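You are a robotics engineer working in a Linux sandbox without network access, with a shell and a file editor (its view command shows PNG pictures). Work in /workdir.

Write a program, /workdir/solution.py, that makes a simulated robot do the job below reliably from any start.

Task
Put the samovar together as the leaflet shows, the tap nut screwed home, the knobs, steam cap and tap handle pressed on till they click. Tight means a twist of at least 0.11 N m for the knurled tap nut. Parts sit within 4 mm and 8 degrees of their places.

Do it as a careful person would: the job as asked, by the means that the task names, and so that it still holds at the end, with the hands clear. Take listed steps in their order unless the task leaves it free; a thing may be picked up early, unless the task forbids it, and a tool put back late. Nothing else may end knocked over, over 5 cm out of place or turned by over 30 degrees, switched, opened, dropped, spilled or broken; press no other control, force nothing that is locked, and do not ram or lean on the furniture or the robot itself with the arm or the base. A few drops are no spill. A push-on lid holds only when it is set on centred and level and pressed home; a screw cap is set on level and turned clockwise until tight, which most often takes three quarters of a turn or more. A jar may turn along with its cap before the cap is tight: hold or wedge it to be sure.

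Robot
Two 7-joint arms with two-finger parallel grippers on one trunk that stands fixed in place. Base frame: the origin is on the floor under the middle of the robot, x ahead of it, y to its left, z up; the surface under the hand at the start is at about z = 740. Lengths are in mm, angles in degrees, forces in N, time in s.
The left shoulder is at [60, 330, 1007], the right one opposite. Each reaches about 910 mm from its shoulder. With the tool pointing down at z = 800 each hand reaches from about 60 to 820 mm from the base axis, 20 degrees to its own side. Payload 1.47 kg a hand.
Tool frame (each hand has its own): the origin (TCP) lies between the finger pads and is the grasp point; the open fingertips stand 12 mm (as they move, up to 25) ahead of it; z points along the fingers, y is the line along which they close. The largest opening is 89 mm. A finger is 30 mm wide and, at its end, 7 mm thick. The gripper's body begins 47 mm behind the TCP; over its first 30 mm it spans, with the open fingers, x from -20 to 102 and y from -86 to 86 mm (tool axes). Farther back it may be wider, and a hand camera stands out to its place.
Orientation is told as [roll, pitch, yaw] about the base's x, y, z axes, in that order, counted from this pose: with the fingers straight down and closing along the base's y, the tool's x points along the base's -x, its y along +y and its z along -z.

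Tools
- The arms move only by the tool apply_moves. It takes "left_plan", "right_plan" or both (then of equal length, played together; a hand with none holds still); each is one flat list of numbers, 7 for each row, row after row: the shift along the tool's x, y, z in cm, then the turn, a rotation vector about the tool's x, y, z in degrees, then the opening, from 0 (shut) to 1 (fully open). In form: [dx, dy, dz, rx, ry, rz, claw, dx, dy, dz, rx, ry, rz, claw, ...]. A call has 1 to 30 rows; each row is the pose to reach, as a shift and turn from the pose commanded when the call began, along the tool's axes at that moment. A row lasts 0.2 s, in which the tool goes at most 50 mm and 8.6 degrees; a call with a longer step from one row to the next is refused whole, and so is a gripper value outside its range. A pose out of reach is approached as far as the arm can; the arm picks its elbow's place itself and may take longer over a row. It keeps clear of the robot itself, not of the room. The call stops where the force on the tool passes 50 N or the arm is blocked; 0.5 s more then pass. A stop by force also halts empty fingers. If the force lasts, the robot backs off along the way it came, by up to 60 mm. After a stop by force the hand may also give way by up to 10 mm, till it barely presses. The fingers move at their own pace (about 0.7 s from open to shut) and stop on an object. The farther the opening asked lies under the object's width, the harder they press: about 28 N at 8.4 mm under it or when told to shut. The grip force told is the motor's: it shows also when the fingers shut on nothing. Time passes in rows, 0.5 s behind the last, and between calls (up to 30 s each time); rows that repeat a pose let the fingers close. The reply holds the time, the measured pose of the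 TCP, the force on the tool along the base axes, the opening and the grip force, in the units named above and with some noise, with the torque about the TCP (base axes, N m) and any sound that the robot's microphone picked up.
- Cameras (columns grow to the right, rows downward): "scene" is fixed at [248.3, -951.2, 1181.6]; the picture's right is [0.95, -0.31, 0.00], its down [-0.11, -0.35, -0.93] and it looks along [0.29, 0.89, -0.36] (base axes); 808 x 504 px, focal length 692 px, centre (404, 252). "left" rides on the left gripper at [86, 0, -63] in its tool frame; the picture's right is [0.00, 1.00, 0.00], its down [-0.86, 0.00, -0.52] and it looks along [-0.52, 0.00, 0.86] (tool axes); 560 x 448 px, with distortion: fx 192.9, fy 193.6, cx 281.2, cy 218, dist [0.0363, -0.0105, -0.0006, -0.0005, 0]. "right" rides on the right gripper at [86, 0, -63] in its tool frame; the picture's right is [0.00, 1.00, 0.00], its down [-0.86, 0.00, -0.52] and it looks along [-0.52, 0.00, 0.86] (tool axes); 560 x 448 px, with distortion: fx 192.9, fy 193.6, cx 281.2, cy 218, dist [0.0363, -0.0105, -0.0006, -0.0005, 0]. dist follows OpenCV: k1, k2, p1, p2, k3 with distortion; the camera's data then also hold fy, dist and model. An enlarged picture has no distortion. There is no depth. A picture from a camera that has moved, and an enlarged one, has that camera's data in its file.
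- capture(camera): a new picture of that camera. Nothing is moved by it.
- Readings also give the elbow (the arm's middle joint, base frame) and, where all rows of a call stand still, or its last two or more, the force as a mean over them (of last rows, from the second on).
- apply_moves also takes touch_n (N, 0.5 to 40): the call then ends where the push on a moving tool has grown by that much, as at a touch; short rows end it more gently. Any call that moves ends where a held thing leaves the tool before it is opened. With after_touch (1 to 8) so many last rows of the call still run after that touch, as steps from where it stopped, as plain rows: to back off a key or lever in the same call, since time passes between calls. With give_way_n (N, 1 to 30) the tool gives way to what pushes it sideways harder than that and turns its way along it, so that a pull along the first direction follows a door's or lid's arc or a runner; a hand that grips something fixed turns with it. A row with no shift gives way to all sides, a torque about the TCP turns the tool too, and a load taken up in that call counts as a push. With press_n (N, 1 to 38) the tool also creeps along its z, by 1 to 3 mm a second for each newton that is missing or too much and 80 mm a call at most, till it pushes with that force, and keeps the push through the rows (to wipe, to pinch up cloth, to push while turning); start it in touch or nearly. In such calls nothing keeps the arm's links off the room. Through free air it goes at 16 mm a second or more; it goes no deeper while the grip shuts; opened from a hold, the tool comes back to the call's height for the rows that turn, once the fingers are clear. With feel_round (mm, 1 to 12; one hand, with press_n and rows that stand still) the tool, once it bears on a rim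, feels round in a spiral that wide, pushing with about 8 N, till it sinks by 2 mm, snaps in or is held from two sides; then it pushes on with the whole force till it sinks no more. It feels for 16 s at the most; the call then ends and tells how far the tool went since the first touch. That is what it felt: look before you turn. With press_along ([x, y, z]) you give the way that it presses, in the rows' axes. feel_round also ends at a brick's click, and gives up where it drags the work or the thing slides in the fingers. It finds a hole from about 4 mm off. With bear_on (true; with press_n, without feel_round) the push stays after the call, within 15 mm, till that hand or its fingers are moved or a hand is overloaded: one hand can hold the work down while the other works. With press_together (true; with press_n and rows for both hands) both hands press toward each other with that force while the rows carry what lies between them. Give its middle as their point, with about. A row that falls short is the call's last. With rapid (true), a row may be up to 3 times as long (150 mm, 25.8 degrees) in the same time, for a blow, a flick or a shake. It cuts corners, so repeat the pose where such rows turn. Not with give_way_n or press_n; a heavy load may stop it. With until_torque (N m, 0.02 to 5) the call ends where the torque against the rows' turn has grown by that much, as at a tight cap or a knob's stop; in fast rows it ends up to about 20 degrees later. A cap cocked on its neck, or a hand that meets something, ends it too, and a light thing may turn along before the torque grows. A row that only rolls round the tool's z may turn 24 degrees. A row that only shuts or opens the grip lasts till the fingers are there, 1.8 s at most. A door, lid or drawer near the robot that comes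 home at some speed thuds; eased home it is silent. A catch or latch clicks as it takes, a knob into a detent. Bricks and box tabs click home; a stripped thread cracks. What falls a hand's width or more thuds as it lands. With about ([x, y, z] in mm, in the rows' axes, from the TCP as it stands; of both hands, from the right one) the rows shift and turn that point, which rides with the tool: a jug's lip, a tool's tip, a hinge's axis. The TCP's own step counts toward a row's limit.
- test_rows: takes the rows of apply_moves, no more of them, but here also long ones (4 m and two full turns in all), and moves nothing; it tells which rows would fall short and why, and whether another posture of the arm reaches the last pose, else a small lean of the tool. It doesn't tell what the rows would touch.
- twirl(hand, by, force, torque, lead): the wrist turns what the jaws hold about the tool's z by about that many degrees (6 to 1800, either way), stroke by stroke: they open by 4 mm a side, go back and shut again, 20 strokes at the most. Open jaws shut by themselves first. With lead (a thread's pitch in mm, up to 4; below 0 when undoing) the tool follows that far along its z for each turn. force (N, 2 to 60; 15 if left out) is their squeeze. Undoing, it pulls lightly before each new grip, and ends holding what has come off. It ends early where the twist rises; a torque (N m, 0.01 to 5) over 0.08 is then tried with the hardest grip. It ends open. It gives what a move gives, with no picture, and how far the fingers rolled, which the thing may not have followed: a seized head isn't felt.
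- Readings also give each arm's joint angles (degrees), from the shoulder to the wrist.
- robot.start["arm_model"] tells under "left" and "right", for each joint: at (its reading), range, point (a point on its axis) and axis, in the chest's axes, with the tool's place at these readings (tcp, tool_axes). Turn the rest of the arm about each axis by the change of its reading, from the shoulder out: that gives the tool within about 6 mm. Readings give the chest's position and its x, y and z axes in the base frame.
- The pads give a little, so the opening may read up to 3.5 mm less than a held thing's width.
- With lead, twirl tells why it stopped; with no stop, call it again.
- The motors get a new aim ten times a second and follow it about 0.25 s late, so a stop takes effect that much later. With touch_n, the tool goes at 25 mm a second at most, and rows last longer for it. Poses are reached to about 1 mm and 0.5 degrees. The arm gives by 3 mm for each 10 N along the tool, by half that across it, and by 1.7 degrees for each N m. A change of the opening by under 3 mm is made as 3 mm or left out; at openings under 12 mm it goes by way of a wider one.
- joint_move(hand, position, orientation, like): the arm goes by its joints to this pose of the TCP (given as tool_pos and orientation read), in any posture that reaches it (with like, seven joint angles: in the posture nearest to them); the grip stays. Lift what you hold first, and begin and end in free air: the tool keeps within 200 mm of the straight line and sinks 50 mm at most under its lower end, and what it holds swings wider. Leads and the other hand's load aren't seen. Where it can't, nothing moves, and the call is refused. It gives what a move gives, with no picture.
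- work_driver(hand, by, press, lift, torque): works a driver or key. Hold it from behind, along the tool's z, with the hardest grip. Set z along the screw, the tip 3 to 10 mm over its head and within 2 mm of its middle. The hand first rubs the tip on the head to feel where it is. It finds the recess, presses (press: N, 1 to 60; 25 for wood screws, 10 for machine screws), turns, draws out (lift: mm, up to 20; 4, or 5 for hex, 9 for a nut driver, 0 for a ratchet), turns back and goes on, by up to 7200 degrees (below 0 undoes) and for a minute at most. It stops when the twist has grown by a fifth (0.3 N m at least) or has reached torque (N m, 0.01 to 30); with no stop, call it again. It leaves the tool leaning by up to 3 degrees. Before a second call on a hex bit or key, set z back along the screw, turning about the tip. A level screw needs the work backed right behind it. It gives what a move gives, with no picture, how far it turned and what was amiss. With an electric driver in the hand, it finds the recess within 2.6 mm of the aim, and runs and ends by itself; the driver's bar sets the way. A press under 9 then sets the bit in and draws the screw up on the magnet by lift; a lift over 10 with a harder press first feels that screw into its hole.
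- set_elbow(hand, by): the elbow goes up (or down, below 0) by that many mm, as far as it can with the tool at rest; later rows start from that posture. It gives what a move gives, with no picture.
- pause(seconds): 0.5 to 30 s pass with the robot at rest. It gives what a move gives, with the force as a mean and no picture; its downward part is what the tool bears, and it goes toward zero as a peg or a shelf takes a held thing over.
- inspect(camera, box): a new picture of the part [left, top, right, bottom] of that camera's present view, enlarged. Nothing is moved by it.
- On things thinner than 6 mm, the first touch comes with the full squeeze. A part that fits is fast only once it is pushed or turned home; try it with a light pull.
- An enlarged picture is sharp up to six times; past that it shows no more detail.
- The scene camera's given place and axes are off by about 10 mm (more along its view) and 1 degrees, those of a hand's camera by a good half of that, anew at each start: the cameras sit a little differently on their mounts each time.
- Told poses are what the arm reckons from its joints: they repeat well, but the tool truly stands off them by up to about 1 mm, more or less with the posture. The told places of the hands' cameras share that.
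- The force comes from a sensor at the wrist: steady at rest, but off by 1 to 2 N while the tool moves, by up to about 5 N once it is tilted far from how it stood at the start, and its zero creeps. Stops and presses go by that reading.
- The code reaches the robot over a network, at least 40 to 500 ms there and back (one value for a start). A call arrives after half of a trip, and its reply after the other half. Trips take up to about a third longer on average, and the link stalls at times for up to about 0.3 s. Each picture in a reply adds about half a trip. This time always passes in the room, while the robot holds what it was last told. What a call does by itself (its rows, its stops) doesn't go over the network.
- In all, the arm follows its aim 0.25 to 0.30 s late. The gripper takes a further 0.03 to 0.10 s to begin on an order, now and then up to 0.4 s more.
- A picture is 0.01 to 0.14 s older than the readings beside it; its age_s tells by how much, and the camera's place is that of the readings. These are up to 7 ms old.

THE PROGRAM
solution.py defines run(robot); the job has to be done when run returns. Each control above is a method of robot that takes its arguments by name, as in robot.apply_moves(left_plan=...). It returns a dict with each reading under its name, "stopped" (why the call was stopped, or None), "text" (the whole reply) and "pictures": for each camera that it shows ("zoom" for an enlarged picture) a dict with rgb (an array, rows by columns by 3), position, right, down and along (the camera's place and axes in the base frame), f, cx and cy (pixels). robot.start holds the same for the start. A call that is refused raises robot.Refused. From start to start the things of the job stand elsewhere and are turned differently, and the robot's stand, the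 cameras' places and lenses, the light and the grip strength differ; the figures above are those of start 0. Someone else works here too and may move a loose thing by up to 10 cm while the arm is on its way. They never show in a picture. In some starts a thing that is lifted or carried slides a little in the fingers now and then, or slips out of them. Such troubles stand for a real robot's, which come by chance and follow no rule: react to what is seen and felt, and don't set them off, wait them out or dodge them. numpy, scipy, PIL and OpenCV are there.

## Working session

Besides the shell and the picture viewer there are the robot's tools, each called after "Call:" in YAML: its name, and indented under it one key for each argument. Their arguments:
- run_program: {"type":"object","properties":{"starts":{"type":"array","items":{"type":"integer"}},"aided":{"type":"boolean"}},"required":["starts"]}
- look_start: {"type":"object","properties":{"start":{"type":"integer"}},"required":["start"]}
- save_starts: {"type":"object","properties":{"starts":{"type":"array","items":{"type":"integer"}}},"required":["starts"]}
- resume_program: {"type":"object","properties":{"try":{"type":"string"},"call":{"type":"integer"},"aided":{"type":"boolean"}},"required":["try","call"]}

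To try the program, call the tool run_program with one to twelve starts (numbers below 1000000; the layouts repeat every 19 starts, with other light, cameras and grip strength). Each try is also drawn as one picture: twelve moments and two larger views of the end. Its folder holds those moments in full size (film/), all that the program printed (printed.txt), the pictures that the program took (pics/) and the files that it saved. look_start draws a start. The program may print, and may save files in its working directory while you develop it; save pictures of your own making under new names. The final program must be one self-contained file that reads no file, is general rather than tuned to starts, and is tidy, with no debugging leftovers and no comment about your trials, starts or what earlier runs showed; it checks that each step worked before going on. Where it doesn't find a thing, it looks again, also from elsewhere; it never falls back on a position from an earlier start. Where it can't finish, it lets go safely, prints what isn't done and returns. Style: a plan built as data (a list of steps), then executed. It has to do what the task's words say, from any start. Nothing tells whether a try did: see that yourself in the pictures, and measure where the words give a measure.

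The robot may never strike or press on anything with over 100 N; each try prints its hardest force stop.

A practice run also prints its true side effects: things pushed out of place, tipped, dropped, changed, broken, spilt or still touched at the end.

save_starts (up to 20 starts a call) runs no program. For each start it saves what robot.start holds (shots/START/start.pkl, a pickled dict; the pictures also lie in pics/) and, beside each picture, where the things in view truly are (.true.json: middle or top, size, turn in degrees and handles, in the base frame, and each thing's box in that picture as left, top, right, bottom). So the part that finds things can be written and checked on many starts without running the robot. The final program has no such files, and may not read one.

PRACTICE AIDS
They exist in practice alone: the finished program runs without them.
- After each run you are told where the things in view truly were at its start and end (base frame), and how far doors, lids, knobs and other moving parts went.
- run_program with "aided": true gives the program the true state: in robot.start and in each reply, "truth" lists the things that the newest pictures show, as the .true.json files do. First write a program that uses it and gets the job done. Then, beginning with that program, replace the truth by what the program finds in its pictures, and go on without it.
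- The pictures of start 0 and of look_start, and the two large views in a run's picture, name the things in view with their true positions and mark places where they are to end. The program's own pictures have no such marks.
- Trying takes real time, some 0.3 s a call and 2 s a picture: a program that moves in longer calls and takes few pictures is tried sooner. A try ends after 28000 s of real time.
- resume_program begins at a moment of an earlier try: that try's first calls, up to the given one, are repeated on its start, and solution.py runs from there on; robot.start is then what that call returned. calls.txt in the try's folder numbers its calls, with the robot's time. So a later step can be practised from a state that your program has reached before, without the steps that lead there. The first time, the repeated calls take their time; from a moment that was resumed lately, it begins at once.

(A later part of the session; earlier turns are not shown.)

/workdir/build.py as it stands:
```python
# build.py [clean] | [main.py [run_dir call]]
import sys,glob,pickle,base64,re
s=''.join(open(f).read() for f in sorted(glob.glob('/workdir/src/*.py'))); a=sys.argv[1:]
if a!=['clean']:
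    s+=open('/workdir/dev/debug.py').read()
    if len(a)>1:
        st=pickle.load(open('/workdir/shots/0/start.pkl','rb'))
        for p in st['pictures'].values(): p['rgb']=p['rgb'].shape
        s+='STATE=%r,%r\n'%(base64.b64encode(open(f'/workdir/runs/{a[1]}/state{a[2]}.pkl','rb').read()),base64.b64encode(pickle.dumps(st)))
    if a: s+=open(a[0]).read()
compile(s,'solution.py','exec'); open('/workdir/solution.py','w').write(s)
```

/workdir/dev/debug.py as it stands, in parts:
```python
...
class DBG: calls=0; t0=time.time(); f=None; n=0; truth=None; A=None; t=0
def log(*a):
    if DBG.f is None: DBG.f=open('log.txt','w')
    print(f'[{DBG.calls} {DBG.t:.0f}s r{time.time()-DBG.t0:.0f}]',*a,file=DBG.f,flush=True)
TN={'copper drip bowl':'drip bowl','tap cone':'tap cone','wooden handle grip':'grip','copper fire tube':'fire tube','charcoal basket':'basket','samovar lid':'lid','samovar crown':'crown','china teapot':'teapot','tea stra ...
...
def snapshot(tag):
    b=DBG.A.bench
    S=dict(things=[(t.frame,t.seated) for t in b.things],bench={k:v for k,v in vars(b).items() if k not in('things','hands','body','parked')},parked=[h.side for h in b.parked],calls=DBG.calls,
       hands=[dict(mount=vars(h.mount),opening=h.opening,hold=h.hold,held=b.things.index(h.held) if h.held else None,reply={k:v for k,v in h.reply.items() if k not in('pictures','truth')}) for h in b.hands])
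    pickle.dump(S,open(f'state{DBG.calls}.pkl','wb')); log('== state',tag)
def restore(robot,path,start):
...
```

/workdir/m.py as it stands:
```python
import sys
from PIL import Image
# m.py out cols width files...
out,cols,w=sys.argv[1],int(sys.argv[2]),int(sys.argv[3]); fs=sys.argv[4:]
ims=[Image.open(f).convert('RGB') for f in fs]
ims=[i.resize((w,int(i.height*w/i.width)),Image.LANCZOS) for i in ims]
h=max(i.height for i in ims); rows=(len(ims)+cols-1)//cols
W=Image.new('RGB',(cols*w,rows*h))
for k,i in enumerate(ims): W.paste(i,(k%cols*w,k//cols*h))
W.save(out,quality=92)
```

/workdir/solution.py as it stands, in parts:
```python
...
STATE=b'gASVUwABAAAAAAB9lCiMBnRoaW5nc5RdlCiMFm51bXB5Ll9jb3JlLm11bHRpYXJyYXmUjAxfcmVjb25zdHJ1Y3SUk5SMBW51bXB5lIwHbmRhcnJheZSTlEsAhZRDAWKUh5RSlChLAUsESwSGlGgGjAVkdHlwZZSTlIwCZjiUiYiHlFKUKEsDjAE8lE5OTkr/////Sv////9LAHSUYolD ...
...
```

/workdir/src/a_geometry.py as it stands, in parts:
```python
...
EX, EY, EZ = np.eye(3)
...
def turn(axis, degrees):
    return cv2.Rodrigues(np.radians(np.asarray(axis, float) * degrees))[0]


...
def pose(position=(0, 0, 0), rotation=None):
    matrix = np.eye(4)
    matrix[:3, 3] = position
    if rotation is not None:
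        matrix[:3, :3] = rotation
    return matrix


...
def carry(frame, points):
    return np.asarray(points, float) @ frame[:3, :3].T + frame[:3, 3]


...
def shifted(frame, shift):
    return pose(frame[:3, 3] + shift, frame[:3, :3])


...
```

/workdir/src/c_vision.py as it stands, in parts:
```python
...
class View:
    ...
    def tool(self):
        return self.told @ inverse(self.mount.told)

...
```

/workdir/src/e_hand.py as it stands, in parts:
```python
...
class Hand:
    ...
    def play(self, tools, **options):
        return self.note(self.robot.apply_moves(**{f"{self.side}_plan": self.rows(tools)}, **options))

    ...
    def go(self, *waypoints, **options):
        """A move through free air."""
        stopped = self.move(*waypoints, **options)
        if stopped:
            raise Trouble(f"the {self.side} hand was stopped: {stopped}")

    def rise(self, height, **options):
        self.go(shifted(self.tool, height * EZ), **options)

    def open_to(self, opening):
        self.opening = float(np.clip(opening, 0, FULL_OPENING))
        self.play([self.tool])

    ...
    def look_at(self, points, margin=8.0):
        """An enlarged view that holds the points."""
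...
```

```bash
cd /workdir && sed -n '19,200p' runs/010_start18/log.txt | grep -v " w 3[67]" | cut -c1-200
```

```text
[106 213s r44]     r 12 {'touch_n': 3.0} [351.4, -32.2, 853.8] [-0.2, 0.8, -148.6] F [-0.2, 0.5, 0.2] Tz 0.02 w 27.2 27.4 j7 14.0 stopped in row 11 (right hand): the force on the tool changed by as mu
[106 213s r44]   proud 7.52
[109 217s r51]     r 1  [351.4, -32.1, 853.8] [0.2, 0.8, -128.7] F [-0.9, 1.0, -0.6] Tz 0.01 w 27.2 28.1 j7 -5.7 
[110 225s r75]     r 22 {'until_torque': 0.05} [351.2, -32.1, 853.0] [-0.8, 0.4, 131.3] F [-0.6, 0.0, 2.7] Tz 0.02 w 27.2 27.2 j7 94.8 
[111 225s r76] truth [([351.0, -32.0, 831.0], 0, -163.0)] [([416.0, -30.0, 815.0], 0, -88.0)] [([351.0, -32.0, 829.0], 0, -67.0)]
[114 231s r85]     r 1  [351.7, -31.8, 853.3] [-0.2, 1.0, -128.4] F [-1.0, 1.0, -0.5] Tz 0.0 w 27.2 27.9 j7 -6.7 
[115 238s r109]     r 22 {'until_torque': 0.05} [351.7, -32.5, 852.6] [-0.7, 0.0, 131.8] F [-1.0, 0.0, 2.5] Tz 0.02 w 27.2 27.8 j7 93.6 
[116 238s r111] truth [([351.0, -32.0, 831.0], 0, 97.0)] [([416.0, -30.0, 815.0], 0, -88.0)] [([351.0, -32.0, 829.0], 0, -67.0)]
[119 244s r120]     r 1  [351.5, -32.2, 851.7] [0.0, 0.7, -128.8] F [-1.0, 1.2, -0.5] Tz -0.02 w 27.2 27.3 j7 -5.9 
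[120 253s r147]     r 22 {'until_torque': 0.05} [351.4, -31.9, 850.9] [-0.5, 0.2, 131.5] F [-0.6, 0.3, 2.2] Tz 0.04 w 27.2 28.0 j7 94.5 
[121 253s r148] truth [([351.0, -32.0, 830.0], 0, -2.0)] [([416.0, -30.0, 815.0], 0, -88.0)] [([351.0, -32.0, 829.0], 0, -67.0)]
[124 259s r158]     r 1  [351.7, -31.9, 851.7] [0.2, 1.1, -128.9] F [0.1, 0.5, -0.6] Tz -0.01 w 27.2 27.7 j7 -5.6 
[125 267s r184]     r 22 {'until_torque': 0.05} [351.6, -32.4, 850.6] [-0.7, 0.1, 131.3] F [-0.9, 0.0, 2.6] Tz 0.01 w 27.2 28.2 j7 94.4 
[126 267s r185] truth [([351.0, -32.0, 830.0], 0, -101.0)] [([416.0, -30.0, 815.0], 0, -88.0)] [([351.0, -32.0, 829.0], 0, -67.0)]
[129 273s r196]     r 1  [351.8, -32.2, 851.3] [-0.2, 1.0, -128.5] F [-0.6, 1.2, -0.6] Tz 0.0 w 27.2 27.7 j7 -6.5 
[130 281s r220]     r 22 {'until_torque': 0.05} [351.7, -32.5, 850.5] [-0.7, 0.1, 131.5] F [-1.1, 0.3, 2.7] Tz 0.02 w 27.2 28.1 j7 94.1 
[131 281s r221] truth [([351.0, -32.0, 829.0], 0, 159.0)] [([416.0, -30.0, 815.0], 0, -88.0)] [([351.0, -32.0, 829.0], 0, -67.0)]
[134 287s r230]     r 1  [351.6, -32.2, 851.1] [-0.3, 0.8, -128.6] F [0.5, -0.1, -0.5] Tz 0.01 w 27.2 28.1 j7 -6.4 
[135 294s r252]     r 22 {'until_torque': 0.05} [351.5, -32.3, 850.3] [-0.8, -0.2, 131.3] F [-0.6, 0.0, 2.6] Tz 0.02 w 27.2 28.7 j7 94.0 
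[136 294s r253] truth [([351.0, -32.0, 829.0], 0, 59.0)] [([416.0, -30.0, 815.0], 0, -88.0)] [([351.0, -32.0, 829.0], 0, -67.0)]
[139 299s r261]     r 1  [351.6, -32.0, 850.6] [-0.3, 1.0, -128.6] F [0.8, -0.3, -0.3] Tz 0.02 w 27.2 27.7 j7 -6.5 
[140 306s r285]     r 22 {'until_torque': 0.05} [351.6, -32.0, 850.0] [-0.9, -0.1, 131.5] F [-0.4, 0.1, 2.6] Tz -0.01 w 27.2 28.0 j7 93.8 
[141 306s r286] truth [([351.0, -32.0, 828.0], 0, -41.0)] [([416.0, -30.0, 815.0], 0, -88.0)] [([351.0, -32.0, 829.0], 0, -67.0)]
[144 313s r296]     r 1  [351.2, -31.9, 850.3] [0.0, 1.0, -128.5] F [0.8, -0.1, -0.2] Tz 0.01 w 27.2 28.4 j7 -6.2 
[145 320s r323]     r 22 {'until_torque': 0.05} [351.2, -31.9, 849.4] [-0.8, 0.2, 131.6] F [-0.5, -0.3, 2.8] Tz 0.0 w 27.2 27.9 j7 94.5 
[146 320s r324] truth [([351.0, -32.0, 828.0], 0, -140.0)] [([416.0, -30.0, 815.0], 0, -88.0)] [([351.0, -32.0, 829.0], 0, -67.0)]
[149 326s r334]     r 1  [351.9, -31.5, 848.8] [-0.2, 0.6, -128.5] F [-0.8, 0.9, -0.2] Tz 0.01 w 27.2 27.5 j7 -6.2 
[150 334s r358]     r 22 {'until_torque': 0.05} [351.8, -32.1, 848.0] [-0.3, 0.1, 131.6] F [-0.6, -1.7, 0.7] Tz 0.0 w 27.2 27.9 j7 94.5 
[151 334s r359] truth [([351.0, -32.0, 827.0], 0, 120.0)] [([416.0, -30.0, 815.0], 0, -88.0)] [([351.0, -32.0, 829.0], 0, -67.0)]
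[154 341s r369]     r 1  [351.3, -31.9, 849.5] [0.0, 0.9, -128.5] F [0.8, 0.3, -0.2] Tz -0.01 w 27.2 27.8 j7 -6.1 
[154 341s r369] == state tight
[155 342s r373]     r 3  [351.2, -31.9, 849.5] [0.0, 0.9, -131.4] F [0.2, 0.5, -0.6] Tz 0.0 w 27.2 28.3 j7 -3.0 
[156 343s r377]     r 3  [351.2, -31.8, 849.4] [0.0, 0.9, -134.6] F [-0.1, 0.8, -0.4] Tz 0.0 w 27.2 28.0 j7 0.2 
[157 344s r381]     r 3  [351.2, -31.8, 849.4] [0.0, 0.9, -137.3] F [-0.1, 0.7, -0.6] Tz 0.0 w 27.2 28.1 j7 3.0 
[158 346s r385]     r 3  [351.2, -31.8, 849.4] [0.0, 0.9, -140.3] F [-0.2, 0.5, -0.6] Tz 0.0 w 27.2 27.8 j7 6.1 
[159 346s r386] truth [([351.0, -32.0, 827.0], 0, 108.0)] [([416.0, -30.0, 815.0], 0, -88.0)] [([351.0, -32.0, 829.0], 0, -67.0)]
[160 347s r390]     r 3  [351.2, -31.8, 849.4] [0.0, 0.9, -143.3] F [0.0, 0.7, -0.4] Tz 0.0 w 27.2 27.8 j7 9.2 
[161 348s r394]     r 3  [351.2, -31.8, 849.4] [0.0, 0.9, -146.3] F [-0.2, 0.7, -0.3] Tz 0.0 w 27.2 28.1 j7 12.2 
[162 350s r398]     r 3  [351.2, -31.8, 849.4] [-0.1, 1.1, -149.5] F [-0.2, 0.8, -0.5] Tz 0.01 w 27.2 27.3 j7 15.3 
[163 351s r403]     r 3  [351.2, -31.8, 849.3] [-0.1, 1.1, -152.7] F [-0.2, 0.7, -0.3] Tz 0.0 w 27.2 27.5 j7 18.6 
[164 351s r404] truth [([351.0, -32.0, 827.0], 0, 96.0)] [([416.0, -30.0, 815.0], 0, -88.0)] [([351.0, -32.0, 829.0], 0, -67.0)]
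[165 352s r408]     r 3  [351.3, -31.8, 849.3] [-0.3, 0.8, -155.4] F [-0.2, 1.2, -0.3] Tz 0.01 w 27.2 28.2 j7 21.1 
[166 354s r412]     r 3  [351.3, -31.8, 849.3] [-0.3, 0.8, -158.6] F [0.0, 0.8, 0.0] Tz 0.01 w 27.2 27.9 j7 24.4 
[167 355s r416]     r 3  [351.2, -31.9, 849.3] [-0.4, 1.1, -161.4] F [-0.4, 1.1, -0.6] Tz 0.0 w 27.2 28.5 j7 27.1 
[168 356s r419]     r 3  [351.2, -31.9, 849.3] [-0.4, 1.1, -164.6] F [-0.2, 1.1, -0.2] Tz 0.01 w 27.2 28.1 j7 30.5 
[169 356s r420] truth [([351.0, -32.0, 827.0], 0, 84.0)] [([416.0, -30.0, 815.0], 0, -88.0)] [([351.0, -32.0, 829.0], 0, -67.0)]
[170 358s r424]     r 3  [351.2, -31.8, 849.3] [-0.4, 0.9, -167.3] F [-0.2, 0.8, 0.0] Tz 0.01 w 27.2 27.6 j7 33.2 
[171 359s r428]     r 3  [351.2, -31.8, 849.2] [-0.3, 0.9, -170.3] F [-0.4, 0.7, -0.3] Tz 0.01 w 27.2 28.2 j7 36.3 
[172 360s r431]     r 3  [351.3, -31.9, 849.2] [-0.6, 0.7, -173.6] F [-0.5, 0.8, -0.5] Tz 0.02 w 27.2 28.3 j7 39.3 
[173 361s r434]     r 3  [351.2, -31.8, 849.2] [-0.5, 0.7, -176.4] F [-0.2, 0.7, -0.2] Tz 0.01 w 27.2 28.0 j7 42.1 
[174 361s r435] truth [([351.0, -32.0, 827.0], 0, 73.0)] [([416.0, -30.0, 815.0], 0, -88.0)] [([351.0, -32.0, 829.0], 0, -67.0)]
[175 363s r438]     r 3  [351.2, -31.9, 849.2] [-0.6, 0.7, -179.7] F [-0.2, 1.0, -0.4] Tz 0.01 w 27.2 28.0 j7 45.4 
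[176 364s r442]     r 3  [351.2, -31.8, 849.2] [-0.6, 0.7, 177.6] F [-0.5, 0.7, -0.3] Tz 0.01 w 27.2 28.3 j7 48.3 
[177 365s r446]     r 3  [351.1, -31.8, 849.2] [-0.6, 0.7, 174.5] F [-0.3, 1.1, -0.4] Tz 0.0 w 27.2 28.5 j7 51.4 
[178 367s r449]     r 3  [351.2, -31.9, 849.1] [-0.7, 0.5, 171.3] F [-0.2, 0.9, -0.2] Tz 0.03 w 27.2 28.4 j7 54.3 
[179 367s r450] truth [([351.0, -32.0, 827.0], 0, 61.0)] [([416.0, -30.0, 815.0], 0, -88.0)] [([351.0, -32.0, 829.0], 0, -67.0)]
[180 368s r454]     r 3  [351.2, -31.9, 849.1] [-0.8, 0.5, 168.6] F [-0.3, 0.5, -0.3] Tz 0.02 w 27.2 27.7 j7 57.0 
[181 369s r457]     r 3  [351.2, -31.8, 849.1] [-0.8, 0.5, 165.4] F [-0.2, 0.8, -0.4] Tz 0.01 w 27.2 27.7 j7 60.3 
[182 370s r460]     r 3  [351.2, -31.8, 849.1] [-0.8, 0.5, 162.5] F [-0.2, 0.6, -0.2] Tz 0.01 w 27.2 28.1 j7 63.3 
[183 372s r463]     r 3  [351.2, -31.8, 849.1] [-0.8, 0.5, 159.8] F [-0.4, 0.7, -0.1] Tz 0.03 w 27.2 27.9 j7 66.1 
[184 372s r464] truth [([351.0, -32.0, 827.0], 0, 49.0)] [([416.0, -30.0, 815.0], 0, -88.0)] [([351.0, -32.0, 829.0], 0, -67.0)]
[185 374s r469]     r 3  [351.2, -31.9, 849.1] [-0.9, 0.4, 156.5] F [0.0, 1.3, -0.2] Tz 0.0 w 27.2 28.2 j7 69.2 
[186 375s r472]     r 3  [351.2, -31.8, 849.1] [-0.9, 0.4, 153.6] F [0.1, 0.9, -0.4] Tz 0.02 w 27.2 27.7 j7 72.2 
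[189 378s r477] truth [([351.0, -32.0, 827.0], 0, 43.0)] [([416.0, -30.0, 815.0], 0, -88.0)] [([351.0, -32.0, 829.0], 0, -67.0)]
[189 378s r477] == state end
```

```bash
cd /workdir && cat > dev/main.py <<'E'
def tr(name): return [(q['centre'],q['tilt'],q['yaw']) for q in DBG.truth if TN.get(q['name'])==name]
def main(robot):
    A=restore(robot,*STATE); b=A.bench; h=b.hands[0]
    nut=next(t for t in b.things if t.name=='tap nut')
    def look():
        v=h.look_at(carry(nut.frame,nut.shape.cloud),20); cv2.imwrite(f'n{DBG.calls}.jpg',v.rgb[...,::-1]); log('truth',tr('tap nut'),tr('body'))
    start=h.tool
    for k in range(6):
        s=h.play([h.tool@pose([0,0,0.5],turn(EZ,a)) for a in list(range(10,101,10))+[100]],until_torque=0.05)
        look()
        start=shifted(start,-.5*EZ)
        h.open_to(36); h.go(start); h.open_to(0)
        if s: break
    snapshot('tight')
    for j in range(24):
        h.play([h.tool@pose(rotation=turn(EZ,a)) for a in (3,3,3)])
        if j%3==2: look()
    h.open_to(37); h.rise(40); look(); nut.seated=True
E
python3 build.py dev/main.py 010_start18 154; sed -n 152,156p runs/010_start18/calls.txt; wc -l runs/010_start18/calls.txt
```

```text
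152 335.6 s apply_moves
153 339.3 s apply_moves
154 340.6 s apply_moves
155 341.9 s apply_moves
156 343.1 s apply_moves
189 runs/010_start18/calls.txt
```

Call:
resume_program:
  try: "010_start18"
  call: 154
  aided: true

```text
start 18: the program ran to its end; ended at 380 s after 40 calls; force stops 0; side effects: none; picture: runs/011_start18/film.png
truly, at the start (base frame, mm): samovar body middle [416.0, -30.0, 815.0], turned -88.0 degrees; copper drip bowl middle [411.0, -291.0, 757.0], turned -2.0 degrees; tap cone middle [404.0, -449.0, 767.0], turned -136.0 degrees; wooden handle grip middle [315.0, -230.0, 754.0], turned -90.0 degrees; wooden handle grip middle [315.0, -285.0, 754.0], turned -90.0 degrees; copper fire tube middle [530.0, 189.0, 814.0], turned -94.0 degrees; charcoal basket middle [505.0, -235.0, 782.0], turned -90.0 degrees; samovar lid middle [353.0, 334.0, 759.0], turned -91.0 degrees; samovar crown middle [338.0, 183.0, 765.0], turned 45.0 degrees; china teapot middle [522.0, 345.0, 779.0], turned 145.0 degrees; tea strainer middle [505.0, -320.0, 766.0], turned -90.0 degrees; china teapot lid middle [505.0, -410.0, 759.0], turned -90.0 degrees; knurled tap nut middle [367.0, -355.0, 750.0], turned -112.0 degrees; tap handle middle [447.0, -381.0, 751.0], turned -113.0 degrees; black lid knob middle [245.0, -263.0, 751.0], turned -11.0 degrees; black lid knob middle [316.0, -406.0, 755.0], turned -143.0 degrees
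truly, at the end (base frame, mm): samovar body middle [416.0, -30.0, 815.0], turned -88.0 degrees; copper drip bowl middle [325.0, -32.0, 760.0], turned 43.0 degrees; tap cone middle [351.0, -32.0, 829.0], turned -67.0 degrees; wooden handle grip middle [315.0, -230.0, 754.0], turned -90.0 degrees; wooden handle grip middle [315.0, -285.0, 754.0], turned -90.0 degrees; copper fire tube middle [530.0, 189.0, 814.0], turned -94.0 degrees; charcoal basket middle [505.0, -235.0, 782.0], turned -90.0 degrees; samovar lid middle [353.0, 334.0, 759.0], turned -91.0 degrees; samovar crown middle [338.0, 183.0, 765.0], turned 45.0 degrees; china teapot middle [522.0, 345.0, 779.0], turned 145.0 degrees; tea strainer middle [505.0, -320.0, 766.0], turned -90.0 degrees; china teapot lid middle [505.0, -410.0, 759.0], turned -90.0 degrees; knurled tap nut middle [351.0, -32.0, 827.0], turned 38.0 degrees; tap handle middle [447.0, -381.0, 751.0], turned -113.0 degrees; black lid knob middle [245.0, -263.0, 751.0], turned -11.0 degrees; black lid knob middle [316.0, -406.0, 755.0], turned -143.0 degrees
```

```bash
cd /workdir && grep -v " w 3[67]" runs/011_start18/log.txt | cut -c1-220
```

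```text
[155 342s r328]     r 11 {'until_torque': 0.05} [351.1, -32.0, 849.4] [0.0, 0.9, -137.4] F [0.2, 0.7, -0.6] Tz -0.01 w 27.2 27.9 j7 3.1 stopped in row 3 (right hand): the torque grew by the amount asked; the commanded po
[156 342s r329] truth [([351.0, -32.0, 827.0], 0, 111.0)] [([416.0, -30.0, 815.0], 0, -88.0)]
[159 345s r335]     r 1  [351.2, -32.1, 849.4] [0.0, 0.9, -128.5] F [0.1, 0.5, -0.3] Tz 0.01 w 27.2 27.9 j7 -6.0 
[159 345s r335] == state tight
[160 347s r339]     r 3  [351.1, -32.0, 849.4] [0.0, 0.9, -131.5] F [0.1, 0.6, -0.4] Tz 0.01 w 27.2 27.5 j7 -2.9 
[161 348s r342]     r 3  [351.1, -32.0, 849.4] [0.0, 0.9, -134.4] F [0.0, 0.7, -0.3] Tz 0.01 w 27.2 27.7 j7 0.1 
[162 349s r345]     r 3  [351.1, -32.0, 849.4] [0.0, 0.9, -137.6] F [-0.1, 0.7, -0.3] Tz 0.02 w 27.2 27.8 j7 3.3 
[163 349s r347] truth [([351.0, -32.0, 827.0], 0, 102.0)] [([416.0, -30.0, 815.0], 0, -88.0)]
[164 351s r350]     r 3  [351.1, -32.0, 849.4] [0.0, 0.9, -140.3] F [-0.4, 0.8, -0.5] Tz 0.01 w 27.2 28.4 j7 6.1 
[165 352s r353]     r 3  [351.1, -32.0, 849.3] [0.0, 0.9, -143.3] F [-0.3, 1.0, -0.4] Tz 0.01 w 27.2 27.7 j7 9.1 
[166 353s r357]     r 3  [351.1, -32.0, 849.3] [0.0, 0.8, -146.4] F [-0.3, 1.1, -0.3] Tz 0.02 w 27.2 27.7 j7 12.3 
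[167 353s r358] truth [([351.0, -32.0, 827.0], 0, 93.0)] [([416.0, -30.0, 815.0], 0, -88.0)]
[168 355s r362]     r 3  [351.2, -32.0, 849.3] [-0.2, 0.7, -149.6] F [-0.1, 1.0, -0.4] Tz 0.02 w 27.2 28.0 j7 15.3 
[169 356s r366]     r 3  [351.1, -32.1, 849.3] [-0.2, 1.0, -152.3] F [-0.5, 1.1, -0.5] Tz -0.02 w 27.2 27.5 j7 18.1 
[170 357s r370]     r 3  [351.2, -32.0, 849.3] [-0.3, 0.7, -155.6] F [-0.3, 1.4, -0.5] Tz 0.03 w 27.2 27.6 j7 21.2 
[171 357s r371] truth [([351.0, -32.0, 827.0], 0, 84.0)] [([416.0, -30.0, 815.0], 0, -88.0)]
[172 359s r375]     r 3  [351.2, -32.0, 849.3] [-0.3, 0.7, -158.3] F [-0.4, 1.0, -0.4] Tz 0.02 w 27.2 28.0 j7 24.0 
[173 360s r378]     r 3  [351.2, -32.0, 849.2] [-0.3, 0.7, -161.3] F [-0.7, 0.7, -0.3] Tz 0.02 w 27.2 28.2 j7 27.1 
[174 361s r381]     r 3  [351.1, -32.0, 849.2] [-0.4, 0.9, -164.5] F [-0.5, 0.4, -0.4] Tz 0.03 w 27.2 27.2 j7 30.4 
[175 361s r383] truth [([351.0, -32.0, 827.0], 0, 75.0)] [([416.0, -30.0, 815.0], 0, -88.0)]
[176 363s r387]     r 3  [351.1, -32.0, 849.2] [-0.4, 0.8, -167.2] F [-0.1, 0.6, -0.2] Tz 0.02 w 27.2 28.0 j7 33.0 
[177 364s r390]     r 3  [351.1, -32.0, 849.2] [-0.4, 0.8, -170.2] F [-0.4, 0.6, -0.1] Tz 0.01 w 27.2 27.9 j7 36.1 
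[178 365s r394]     r 3  [351.2, -32.0, 849.2] [-0.4, 0.5, -173.4] F [0.1, 1.2, -0.2] Tz 0.02 w 27.2 27.6 j7 39.0 
[179 365s r395] truth [([351.0, -32.0, 827.0], 0, 66.0)] [([416.0, -30.0, 815.0], 0, -88.0)]
[180 366s r399]     r 3  [351.2, -32.0, 849.1] [-0.5, 0.6, -176.4] F [-0.2, 0.8, -0.2] Tz 0.02 w 27.2 27.8 j7 42.1 
[181 368s r402]     r 3  [351.2, -32.0, 849.1] [-0.5, 0.6, -179.3] F [-0.6, 0.7, -0.3] Tz 0.02 w 27.2 28.1 j7 45.1 
[182 369s r406]     r 3  [351.2, -32.0, 849.1] [-0.5, 0.6, 177.8] F [-0.3, 0.8, -0.1] Tz 0.03 w 27.2 27.5 j7 48.1 
[183 369s r406] truth [([351.0, -32.0, 827.0], 0, 57.0)] [([416.0, -30.0, 815.0], 0, -88.0)]
[184 370s r410]     r 3  [351.1, -32.0, 849.1] [-0.6, 0.6, 174.6] F [-0.1, 0.7, -0.1] Tz 0.02 w 27.2 27.9 j7 51.3 
[185 372s r413]     r 3  [351.1, -32.0, 849.1] [-0.6, 0.6, 171.6] F [-0.3, 0.6, -0.2] Tz 0.02 w 27.2 27.8 j7 54.3 
[186 373s r416]     r 3  [351.1, -32.0, 849.1] [-0.5, 0.6, 168.4] F [0.0, 0.6, -0.2] Tz 0.02 w 27.2 27.8 j7 57.6 
[187 373s r417] truth [([351.0, -32.0, 827.0], 0, 47.0)] [([416.0, -30.0, 815.0], 0, -88.0)]
[188 374s r420]     r 3  [351.2, -32.0, 849.0] [-0.7, 0.2, 165.4] F [-0.2, 0.8, -0.2] Tz 0.03 w 27.2 28.0 j7 60.0 
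[189 376s r423]     r 3  [351.2, -32.0, 849.0] [-0.7, 0.2, 162.7] F [-0.1, 0.8, -0.6] Tz 0.02 w 27.2 28.7 j7 62.8 
[190 377s r426]     r 3  [351.2, -32.0, 849.0] [-0.6, 0.2, 159.5] F [-0.4, 0.6, -0.4] Tz 0.02 w 27.2 27.8 j7 66.1 
[191 377s r427] truth [([351.0, -32.0, 827.0], 0, 38.0)] [([416.0, -30.0, 815.0], 0, -88.0)]
[194 379s r431] truth [([351.0, -32.0, 827.0], 0, 38.0)] [([416.0, -30.0, 815.0], 0, -88.0)]
[194 379s r431] == state end
```

```bash
cd /workdir && sed -i 's/until_torque=0.05/until_torque=0.09/; s/for j in range(24)/for j in range(14)/; s/(3,3,3)/(4,4,4)/' dev/main.py && python3 build.py dev/main.py 010_start18 154
```

```text
(no output)
```

Call:
resume_program:
  try: "010_start18"
  call: 154
  aided: true

```text
start 18: the program ran to its end; ended at 380 s after 31 calls; force stops 0; side effects: none; picture: runs/012_start18/film.png
truly, at the start (base frame, mm): samovar body middle [416.0, -30.0, 815.0], turned -88.0 degrees; copper drip bowl middle [411.0, -291.0, 757.0], turned -2.0 degrees; tap cone middle [404.0, -449.0, 767.0], turned -136.0 degrees; wooden handle grip middle [315.0, -230.0, 754.0], turned -90.0 degrees; wooden handle grip middle [315.0, -285.0, 754.0], turned -90.0 degrees; copper fire tube middle [530.0, 189.0, 814.0], turned -94.0 degrees; charcoal basket middle [505.0, -235.0, 782.0], turned -90.0 degrees; samovar lid middle [353.0, 334.0, 759.0], turned -91.0 degrees; samovar crown middle [338.0, 183.0, 765.0], turned 45.0 degrees; china teapot middle [522.0, 345.0, 779.0], turned 145.0 degrees; tea strainer middle [505.0, -320.0, 766.0], turned -90.0 degrees; china teapot lid middle [505.0, -410.0, 759.0], turned -90.0 degrees; knurled tap nut middle [367.0, -355.0, 750.0], turned -112.0 degrees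; tap handle middle [447.0, -381.0, 751.0], turned -113.0 degrees; black lid knob middle [245.0, -263.0, 751.0], turned -11.0 degrees; black lid knob middle [316.0, -406.0, 755.0], turned -143.0 degrees
truly, at the end (base frame, mm): samovar body middle [416.0, -30.0, 815.0], turned -89.0 degrees; copper drip bowl middle [325.0, -32.0, 760.0], turned 43.0 degrees; tap cone middle [351.0, -32.0, 829.0], turned -67.0 degrees; wooden handle grip middle [315.0, -230.0, 754.0], turned -90.0 degrees; wooden handle grip middle [315.0, -285.0, 754.0], turned -90.0 degrees; copper fire tube middle [530.0, 189.0, 814.0], turned -94.0 degrees; charcoal basket middle [505.0, -235.0, 782.0], turned -90.0 degrees; samovar lid middle [353.0, 334.0, 759.0], turned -91.0 degrees; samovar crown middle [338.0, 183.0, 765.0], turned 45.0 degrees; china teapot middle [522.0, 345.0, 779.0], turned 145.0 degrees; tea strainer middle [505.0, -320.0, 766.0], turned -90.0 degrees; china teapot lid middle [505.0, -410.0, 759.0], turned -90.0 degrees; knurled tap nut middle [351.0, -32.0, 826.0], turned -64.0 degrees; tap handle middle [447.0, -381.0, 751.0], turned -113.0 degrees; black lid knob middle [245.0, -263.0, 751.0], turned -11.0 degrees; black lid knob middle [316.0, -406.0, 755.0], turned -143.0 degrees
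```

```bash
cd /workdir && grep -v " w 3[67]" runs/012_start18/log.txt | cut -c1-200
```

```text
[155 345s r14]     r 11 {'until_torque': 0.09} [351.2, -31.8, 848.9] [-0.9, 0.0, 131.3] F [-0.2, 1.0, -0.3] Tz -0.02 w 27.2 27.9 j7 94.4 
[156 345s r15] truth [([351.0, -32.0, 826.0], 0, 20.0)] [([416.0, -30.0, 815.0], 0, -88.0)]
[159 351s r23]     r 1  [351.5, -31.6, 849.2] [-0.1, 1.0, -128.3] F [-0.1, 0.9, -0.3] Tz -0.01 w 27.2 27.7 j7 -6.4 
[160 354s r30]     r 11 {'until_torque': 0.09} [351.7, -32.0, 848.8] [-0.9, 0.2, 164.5] F [-0.3, 0.7, 0.1] Tz -0.08 w 27.2 27.5 j7 60.7 stopped in row 8 (right hand): the torque grew by the amount ask
[161 354s r30] truth [([351.0, -32.0, 826.0], 0, -47.0)] [([416.0, -30.0, 815.0], 0, -88.0)]
[164 359s r38]     r 1  [351.5, -31.5, 848.3] [0.2, 1.0, -128.4] F [0.4, 0.1, -0.3] Tz 0.0 w 27.2 27.9 j7 -5.7 
[164 359s r38] == state tight
[165 360s r41]     r 3  [351.6, -31.5, 848.3] [0.2, 1.0, -132.1] F [0.0, 0.4, -0.2] Tz 0.14 w 27.2 27.7 j7 -2.0 
[166 362s r45]     r 3  [351.5, -31.5, 848.3] [0.2, 1.1, -136.0] F [-0.2, 0.4, -0.3] Tz 0.16 w 27.2 27.7 j7 2.1 
[167 363s r48]     r 3  [351.5, -31.5, 848.2] [0.2, 1.1, -139.8] F [-0.1, 0.4, -0.4] Tz 0.17 w 27.2 27.7 j7 6.0 
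[168 363s r49] truth [([351.0, -32.0, 826.0], 0, -59.0)] [([416.0, -30.0, 815.0], 0, -89.0)]
[169 364s r52]     r 3  [351.6, -31.5, 848.2] [0.1, 0.9, -144.0] F [-0.2, 0.6, 0.0] Tz 0.19 w 27.2 28.0 j7 10.1 
[170 366s r56]     r 3  [351.7, -31.5, 848.2] [0.1, 0.9, -147.6] F [-0.2, 0.2, -0.3] Tz 0.28 w 27.2 27.7 j7 13.9 
[171 367s r60]     r 3  [351.7, -31.5, 848.2] [0.1, 0.9, -151.8] F [-0.2, 0.4, -0.4] Tz 0.21 w 27.2 27.7 j7 18.2 
[172 367s r61] truth [([351.0, -32.0, 826.0], 0, -64.0)] [([416.0, -30.0, 815.0], 0, -89.0)]
[173 368s r65]     r 3  [351.8, -31.5, 848.2] [-0.1, 1.1, -155.8] F [-0.1, 0.2, -0.1] Tz 0.2 w 27.2 27.1 j7 22.0 
[174 370s r69]     r 3  [351.8, -31.5, 848.2] [-0.1, 1.1, -159.8] F [0.2, 0.2, -0.2] Tz 0.18 w 27.2 28.0 j7 26.1 
[175 371s r72]     r 3  [351.9, -31.6, 848.3] [-0.3, 0.7, -163.8] F [-0.5, 0.1, -0.4] Tz 0.22 w 27.2 27.7 j7 29.7 
[176 371s r73] truth [([351.0, -32.0, 826.0], 0, -64.0)] [([416.0, -30.0, 815.0], 0, -89.0)]
[177 372s r77]     r 3  [351.9, -31.6, 848.3] [-0.3, 0.7, -167.8] F [-0.1, 0.1, -0.3] Tz 0.25 w 27.2 27.7 j7 33.8 
[178 373s r80]     r 3  [351.9, -31.6, 848.3] [-0.3, 0.8, -172.0] F [-0.3, 0.0, -0.5] Tz 0.18 w 27.2 27.3 j7 38.2 
[179 375s r84]     r 3  [352.0, -31.8, 848.3] [-0.6, 1.0, -175.7] F [0.3, 0.3, 0.0] Tz 0.21 w 27.2 27.8 j7 41.6 
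[180 375s r85] truth [([351.0, -32.0, 826.0], 0, -64.0)] [([416.0, -30.0, 815.0], 0, -89.0)]
[181 376s r89]     r 3  [351.1, -31.8, 848.2] [-0.6, 0.7, -179.7] F [-0.2, 0.5, -0.4] Tz 0.24 w 27.2 27.8 j7 45.5 
[182 377s r93]     r 3  [351.0, -31.7, 848.2] [-0.5, 0.7, 176.2] F [-0.1, 0.5, -0.4] Tz 0.2 w 27.2 27.0 j7 49.8 
[185 380s r97] truth [([351.0, -32.0, 826.0], 0, -64.0)] [([416.0, -30.0, 815.0], 0, -89.0)]
[185 380s r97] == state end
```

```bash
cd /workdir
python3 m.py v/a.jpg 3 560 shots/18/pics/*scene.png shots/14/pics/*scene.png shots/8/pics/*scene.png shots/18/pics/*right.png shots/0/pics/*scene.png shots/4/pics/*scene.png; ls shots/18 shots/18/pics
```

```text
shots/18:
pics
start.pkl

shots/18/pics:
000_left.json
000_left.png
000_left.true.json
000_right.json
000_right.png
000_right.true.json
000_scene.json
000_scene.png
000_scene.true.json
```

View /workdir/v/a.jpg

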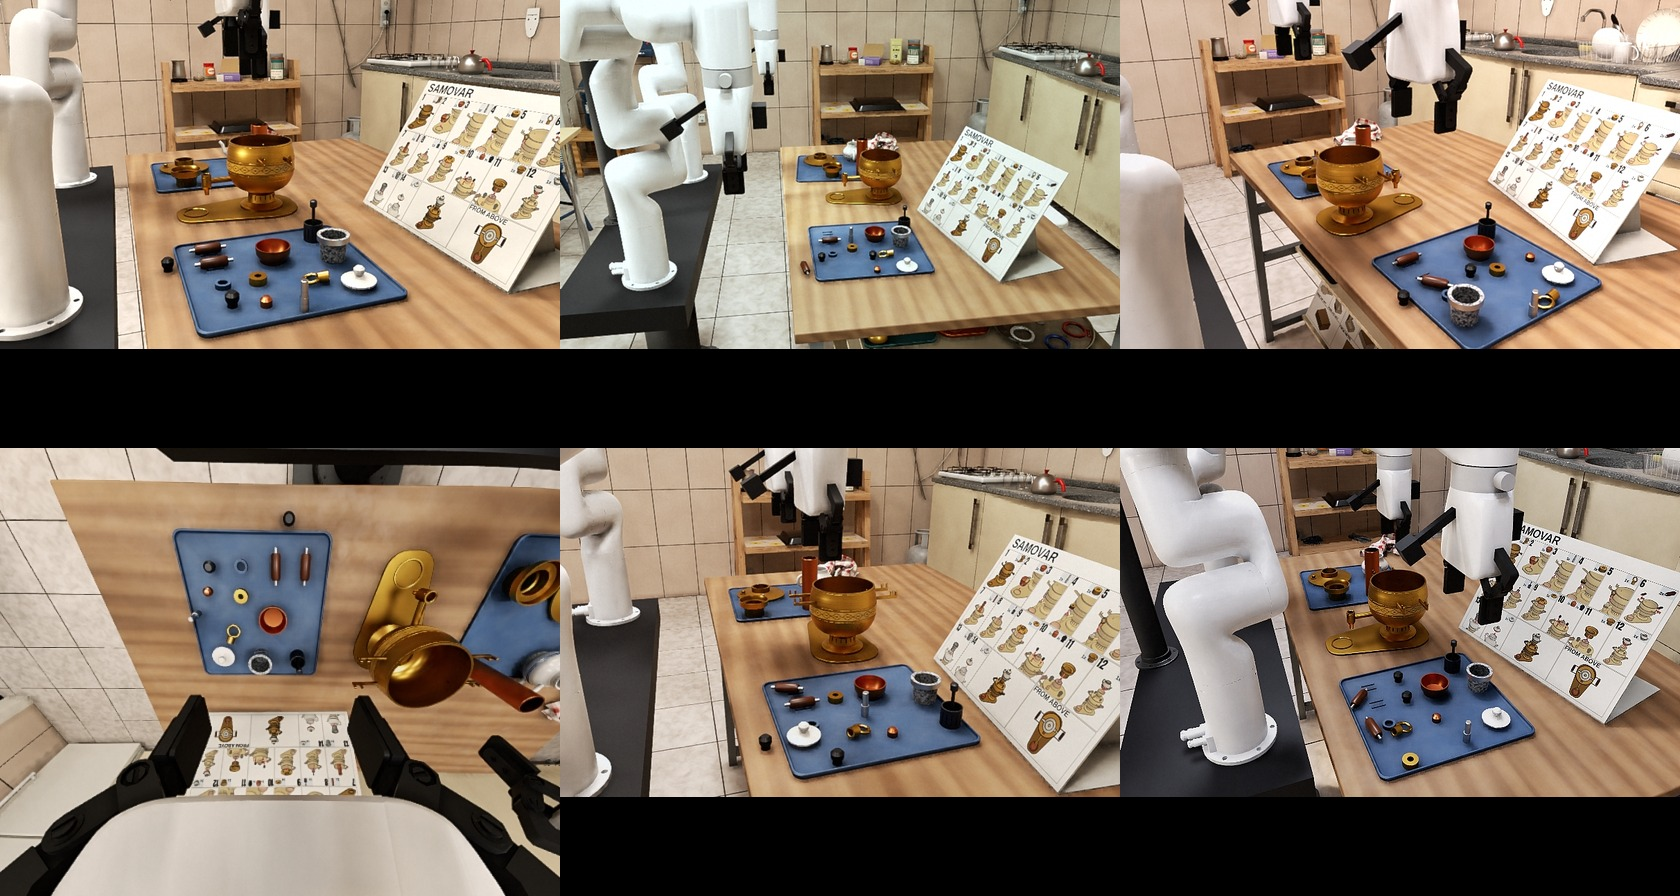

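```bash
cd /workdir && ls runs/008_start18/pics | head -8; ls runs/008_start18/pics | wc -l; cat runs/008_start18/pics/$(ls runs/008_start18/pics | grep json | sed -n 6p); sed -n 1,44p runs/008_start18/log.txt | cut -c1-190
```

```text
000_left.json
000_left.png
000_right.json
000_right.png
000_scene.json
000_scene.png
004_zoom.json
004_zoom.png
220
{"position": [327.7, 205.6, 1061.4], "right": [-0.5818, 0.8133, -0.0058], "down": [0.6948, 0.5007, 0.5163], "along": [0.4228, 0.2963, -0.8564], "f": 379.3, "cx": 542.3, "cy": 190.1, "age_s": 0.104}[1 4s r4]     r 15  [330.2, -484.8, 1077.3] [0.1, 0.0, -90.0] F [-0.1, 0.2, 0.0] Tz 0.0 w 88.8 0.1 j7 -87.3 
[2 7s r8]     l 14  [453.7, 304.0, 1076.7] [0.2, 10.0, 40.7] F [0.0, 0.1, -0.5] Tz 0.01 w 88.8 0.1 j7 -138.6 
[4 9s r11]     l 6  [398.6, 255.9, 997.5] [-0.3, 0.0, 35.6] F [-0.2, 0.3, -0.2] Tz 0.0 w 88.8 0.1 j7 -131.7 
[9 14s r17]     l 15  [376.5, 340.9, 964.6] [-0.2, 25.1, 120.1] F [0.3, 0.1, -0.3] Tz -0.04 w 88.8 0.0 j7 -84.2 
[14 18s r24]     l 15  [442.5, 283.2, 997.3] [-0.4, -0.1, -149.4] F [-0.1, 0.0, -0.5] Tz 0.0 w 88.8 0.0 j7 29.4 
[19 23s r31]     l 14  [446.7, 213.5, 971.7] [-0.1, 19.7, -64.3] F [0.4, 0.1, 0.1] Tz 0.03 w 88.8 0.0 j7 142.6 
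[23 23s r41]   search teapot [0.5  0.21 0.2  0.18] [519.76 348.24 742.57] lean 0 (array([-2.25,  2.98, -1.43]), 0, 145.0)
[23 23s r42]   search fire tube [0.69 0.69 0.29 0.29] [532.27 191.38 742.45] lean 0 (array([ 2.62,  2.47, -1.55]), 0, -94.0)
[23 23s r48]   search lid [0.71 0.19 0.19 0.1 ] [351.22 331.97 740.58] lean 0 (array([-1.75, -2.05, -3.42]), 0, -91.0)
[23 23s r49]   search crown [0.65 0.2  0.19 0.15] [340.55 179.92 741.27] lean 0 (array([ 2.5 , -3.13, -2.73]), 0, 45.0)
[24 43s r68]     l 13  [330.4, 484.8, 1076.9] [0.0, 0.1, -30.1] F [0.1, 0.0, -0.2] Tz 0.01 w 88.8 0.2 j7 113.2 
[25 46s r71]     r 11  [453.8, -304.7, 1077.4] [-0.2, 9.8, -40.7] F [0.2, 0.3, -0.2] Tz 0.01 w 88.8 0.0 j7 -121.6 
[27 48s r74]     r 6  [385.8, -305.0, 997.2] [0.1, 0.4, -43.8] F [0.2, 0.2, -0.2] Tz 0.0 w 88.8 0.0 j7 -106.4 
[32 52s r81]     r 15  [352.6, -386.6, 964.3] [0.1, 25.0, -128.5] F [0.4, 0.1, 0.2] Tz 0.02 w 88.8 0.0 j7 -53.6 
[37 57s r86]     r 15  [425.4, -338.9, 997.1] [0.0, 0.1, 140.9] F [0.2, 0.3, 0.0] Tz 0.0 w 88.8 0.0 j7 41.5 
[42 61s r91]     r 14  [440.9, -270.4, 971.1] [0.0, 20.1, 56.4] F [0.3, 0.1, 0.2] Tz -0.02 w 88.8 0.0 j7 143.6 
[46 61s r96]   search basket [0.7  0.42 0.28 0.23] [ 506.28 -237.85  743.4 ] lean 0 (array([ 1.23, -3.02, -0.6 ]), 0, -90.0)
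[46 61s r97]   search strainer [0.85 0.45 0.35 0.32] [ 504.25 -322.06  743.49] lean 0 (array([-0.77, -2.08, -0.01]), 0, -90.0)
[46 61s r98]   search drip bowl [0.84 0.66 0.27 0.26] [ 411.93 -291.2   743.5 ] lean 0 (array([ 0.92, -0.2 ,  0.  ]), 0, -2.0)
[46 61s r104]   search grip [0.62 0.61 0.57 0.56] [ 348.13 -284.6   755.09] lean 95 (array([ 2.3 ,  1.94, -1.66]), 0, -90.0)
[46 61s r110]   search grip [0.57 0.56 0.28 0.28] [ 287.87 -227.86  751.15] lean 87 (array([ 3.83,  1.54, -1.37]), 0, -90.0)
[46 61s r112]   search teapot lid [0.84 0.29 0.27 0.25] [ 502.29 -411.49  744.01] lean 0 (array([-2.72, -1.51,  0.01]), 0, -90.0)
[46 61s r113]   search tap cone [0.73 0.73 0.35 0.34] [ 401.3  -447.53  743.33] lean 0 (array([-2.75,  1.54, -0.67]), 0, -136.0)
[46 61s r118]   search tap handle [0.73 0.72 0.34 0.32] [ 465.06 -390.49  753.82] lean 104 (array([-0.59, -0.29, -2.44]), 103, -113.0)
[46 61s r119]   search tap nut [0.93 0.93 0.23 0.23] [ 366.8  -353.61  743.42] lean 0 (array([-0.2 ,  1.38, -0.58]), 0, -112.0)
[46 61s r120]   search knob [0.84 0.78 0.62 0.43] [ 314.99 -402.98  743.16] lean 0 (array([-1.01,  3.02, -0.84]), 0, -143.0)
[46 61s r121]   search knob [0.78 0.62 0.45 0.43] [ 247.92 -259.6   738.78] lean 0 (array([ 2.91,  3.42, -1.22]), 0, -11.0)
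[46 61s r122]   search steam cap [0.91 0.24 0.24 0.23] [ 358.25 -417.98  743.52] lean 0 
[46 61s r123]   see survey grip 0.65 moved [-2.15 -0.04 -0.15 -1.    0.47  1.02] at [ 345.98 -284.64  754.94] lean 94.7 err (array([ 0.1 ,  1.3 , -1.58]), 0, -90.0)
[46 61s r123]   see survey grip 0.62 moved [-3.27  0.46 -0.99 -4.65 -0.79 -1.25] at [ 284.6  -227.4   750.16] lean 86.3 err (array([ 0.52,  1.46, -1.86]), 0, -90.0)
[46 61s r123]   see survey tap handle 0.75 moved [ 1.25  0.47  0.88  2.46 -0.46  0.99] at [ 466.31 -390.03  754.7 ] lean 103.5 err (array([ 0.54,  0.07, -1.31]), 103, -113.0)
[47 94s r148]     r 13  [404.1, -2.8, 1059.2] [0.0, 9.8, 111.0] F [0.3, 0.0, -0.1] Tz -0.01 w 88.8 0.0 j7 119.2 
[49 98s r152]     r 15  [391.0, -30.0, 1058.1] [0.3, 10.0, -158.8] F [0.0, 0.3, -0.2] Tz -0.01 w 88.8 0.1 j7 20.5 
[50 98s r159]   search body [0.78 0.16 0.11 0.09] [469.73 -28.79 738.85] lean 0 (array([-0.32,  0.49, -1.19]), 0, -88.0)
[51 106s r165]     r 0 {'seconds': 0.5} [391.0, -30.0, 1058.2] [0.3, 10.0, -158.8] F [0.1, 0.5, -0.1] Tz -0.02 w 88.8 0.0 j7 20.5 
[52 106s r166] [ 86.65  -0.76 -63.42]
[53 108s r167]     r 0 {'seconds': 0.5} [391.0, -30.0, 1058.2] [0.3, 10.0, -158.8] F [0.1, 0.6, -0.1] Tz -0.02 w 88.8 0.1 j7 20.5 
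[54 108s r167] [ 86.55  -0.8  -63.34]
[55 109s r168]     r 0 {'seconds': 0.5} [391.0, -30.0, 1058.2] [0.3, 10.0, -158.8] F [-0.2, 0.6, -0.1] Tz -0.01 w 88.8 0.1 j7 20.5 
[56 109s r169] [ 86.55  -0.8  -63.34]
[57 110s r170]     r 0 {'seconds': 0.5} [391.0, -30.0, 1058.2] [0.3, 10.0, -158.8] F [-0.1, 0.3, -0.1] Tz -0.01 w 88.8 0.1 j7 20.5 
[58 110s r170] [ 86.65  -0.76 -63.42]
[58 110s r170] == state drip bowl
[58 110s r170] mounts [ -0.4    5.2  -12.7   -0.25   0.38   0.25] [ 6.11 -4.15  1.86 -0.54  0.29  0.12]
```

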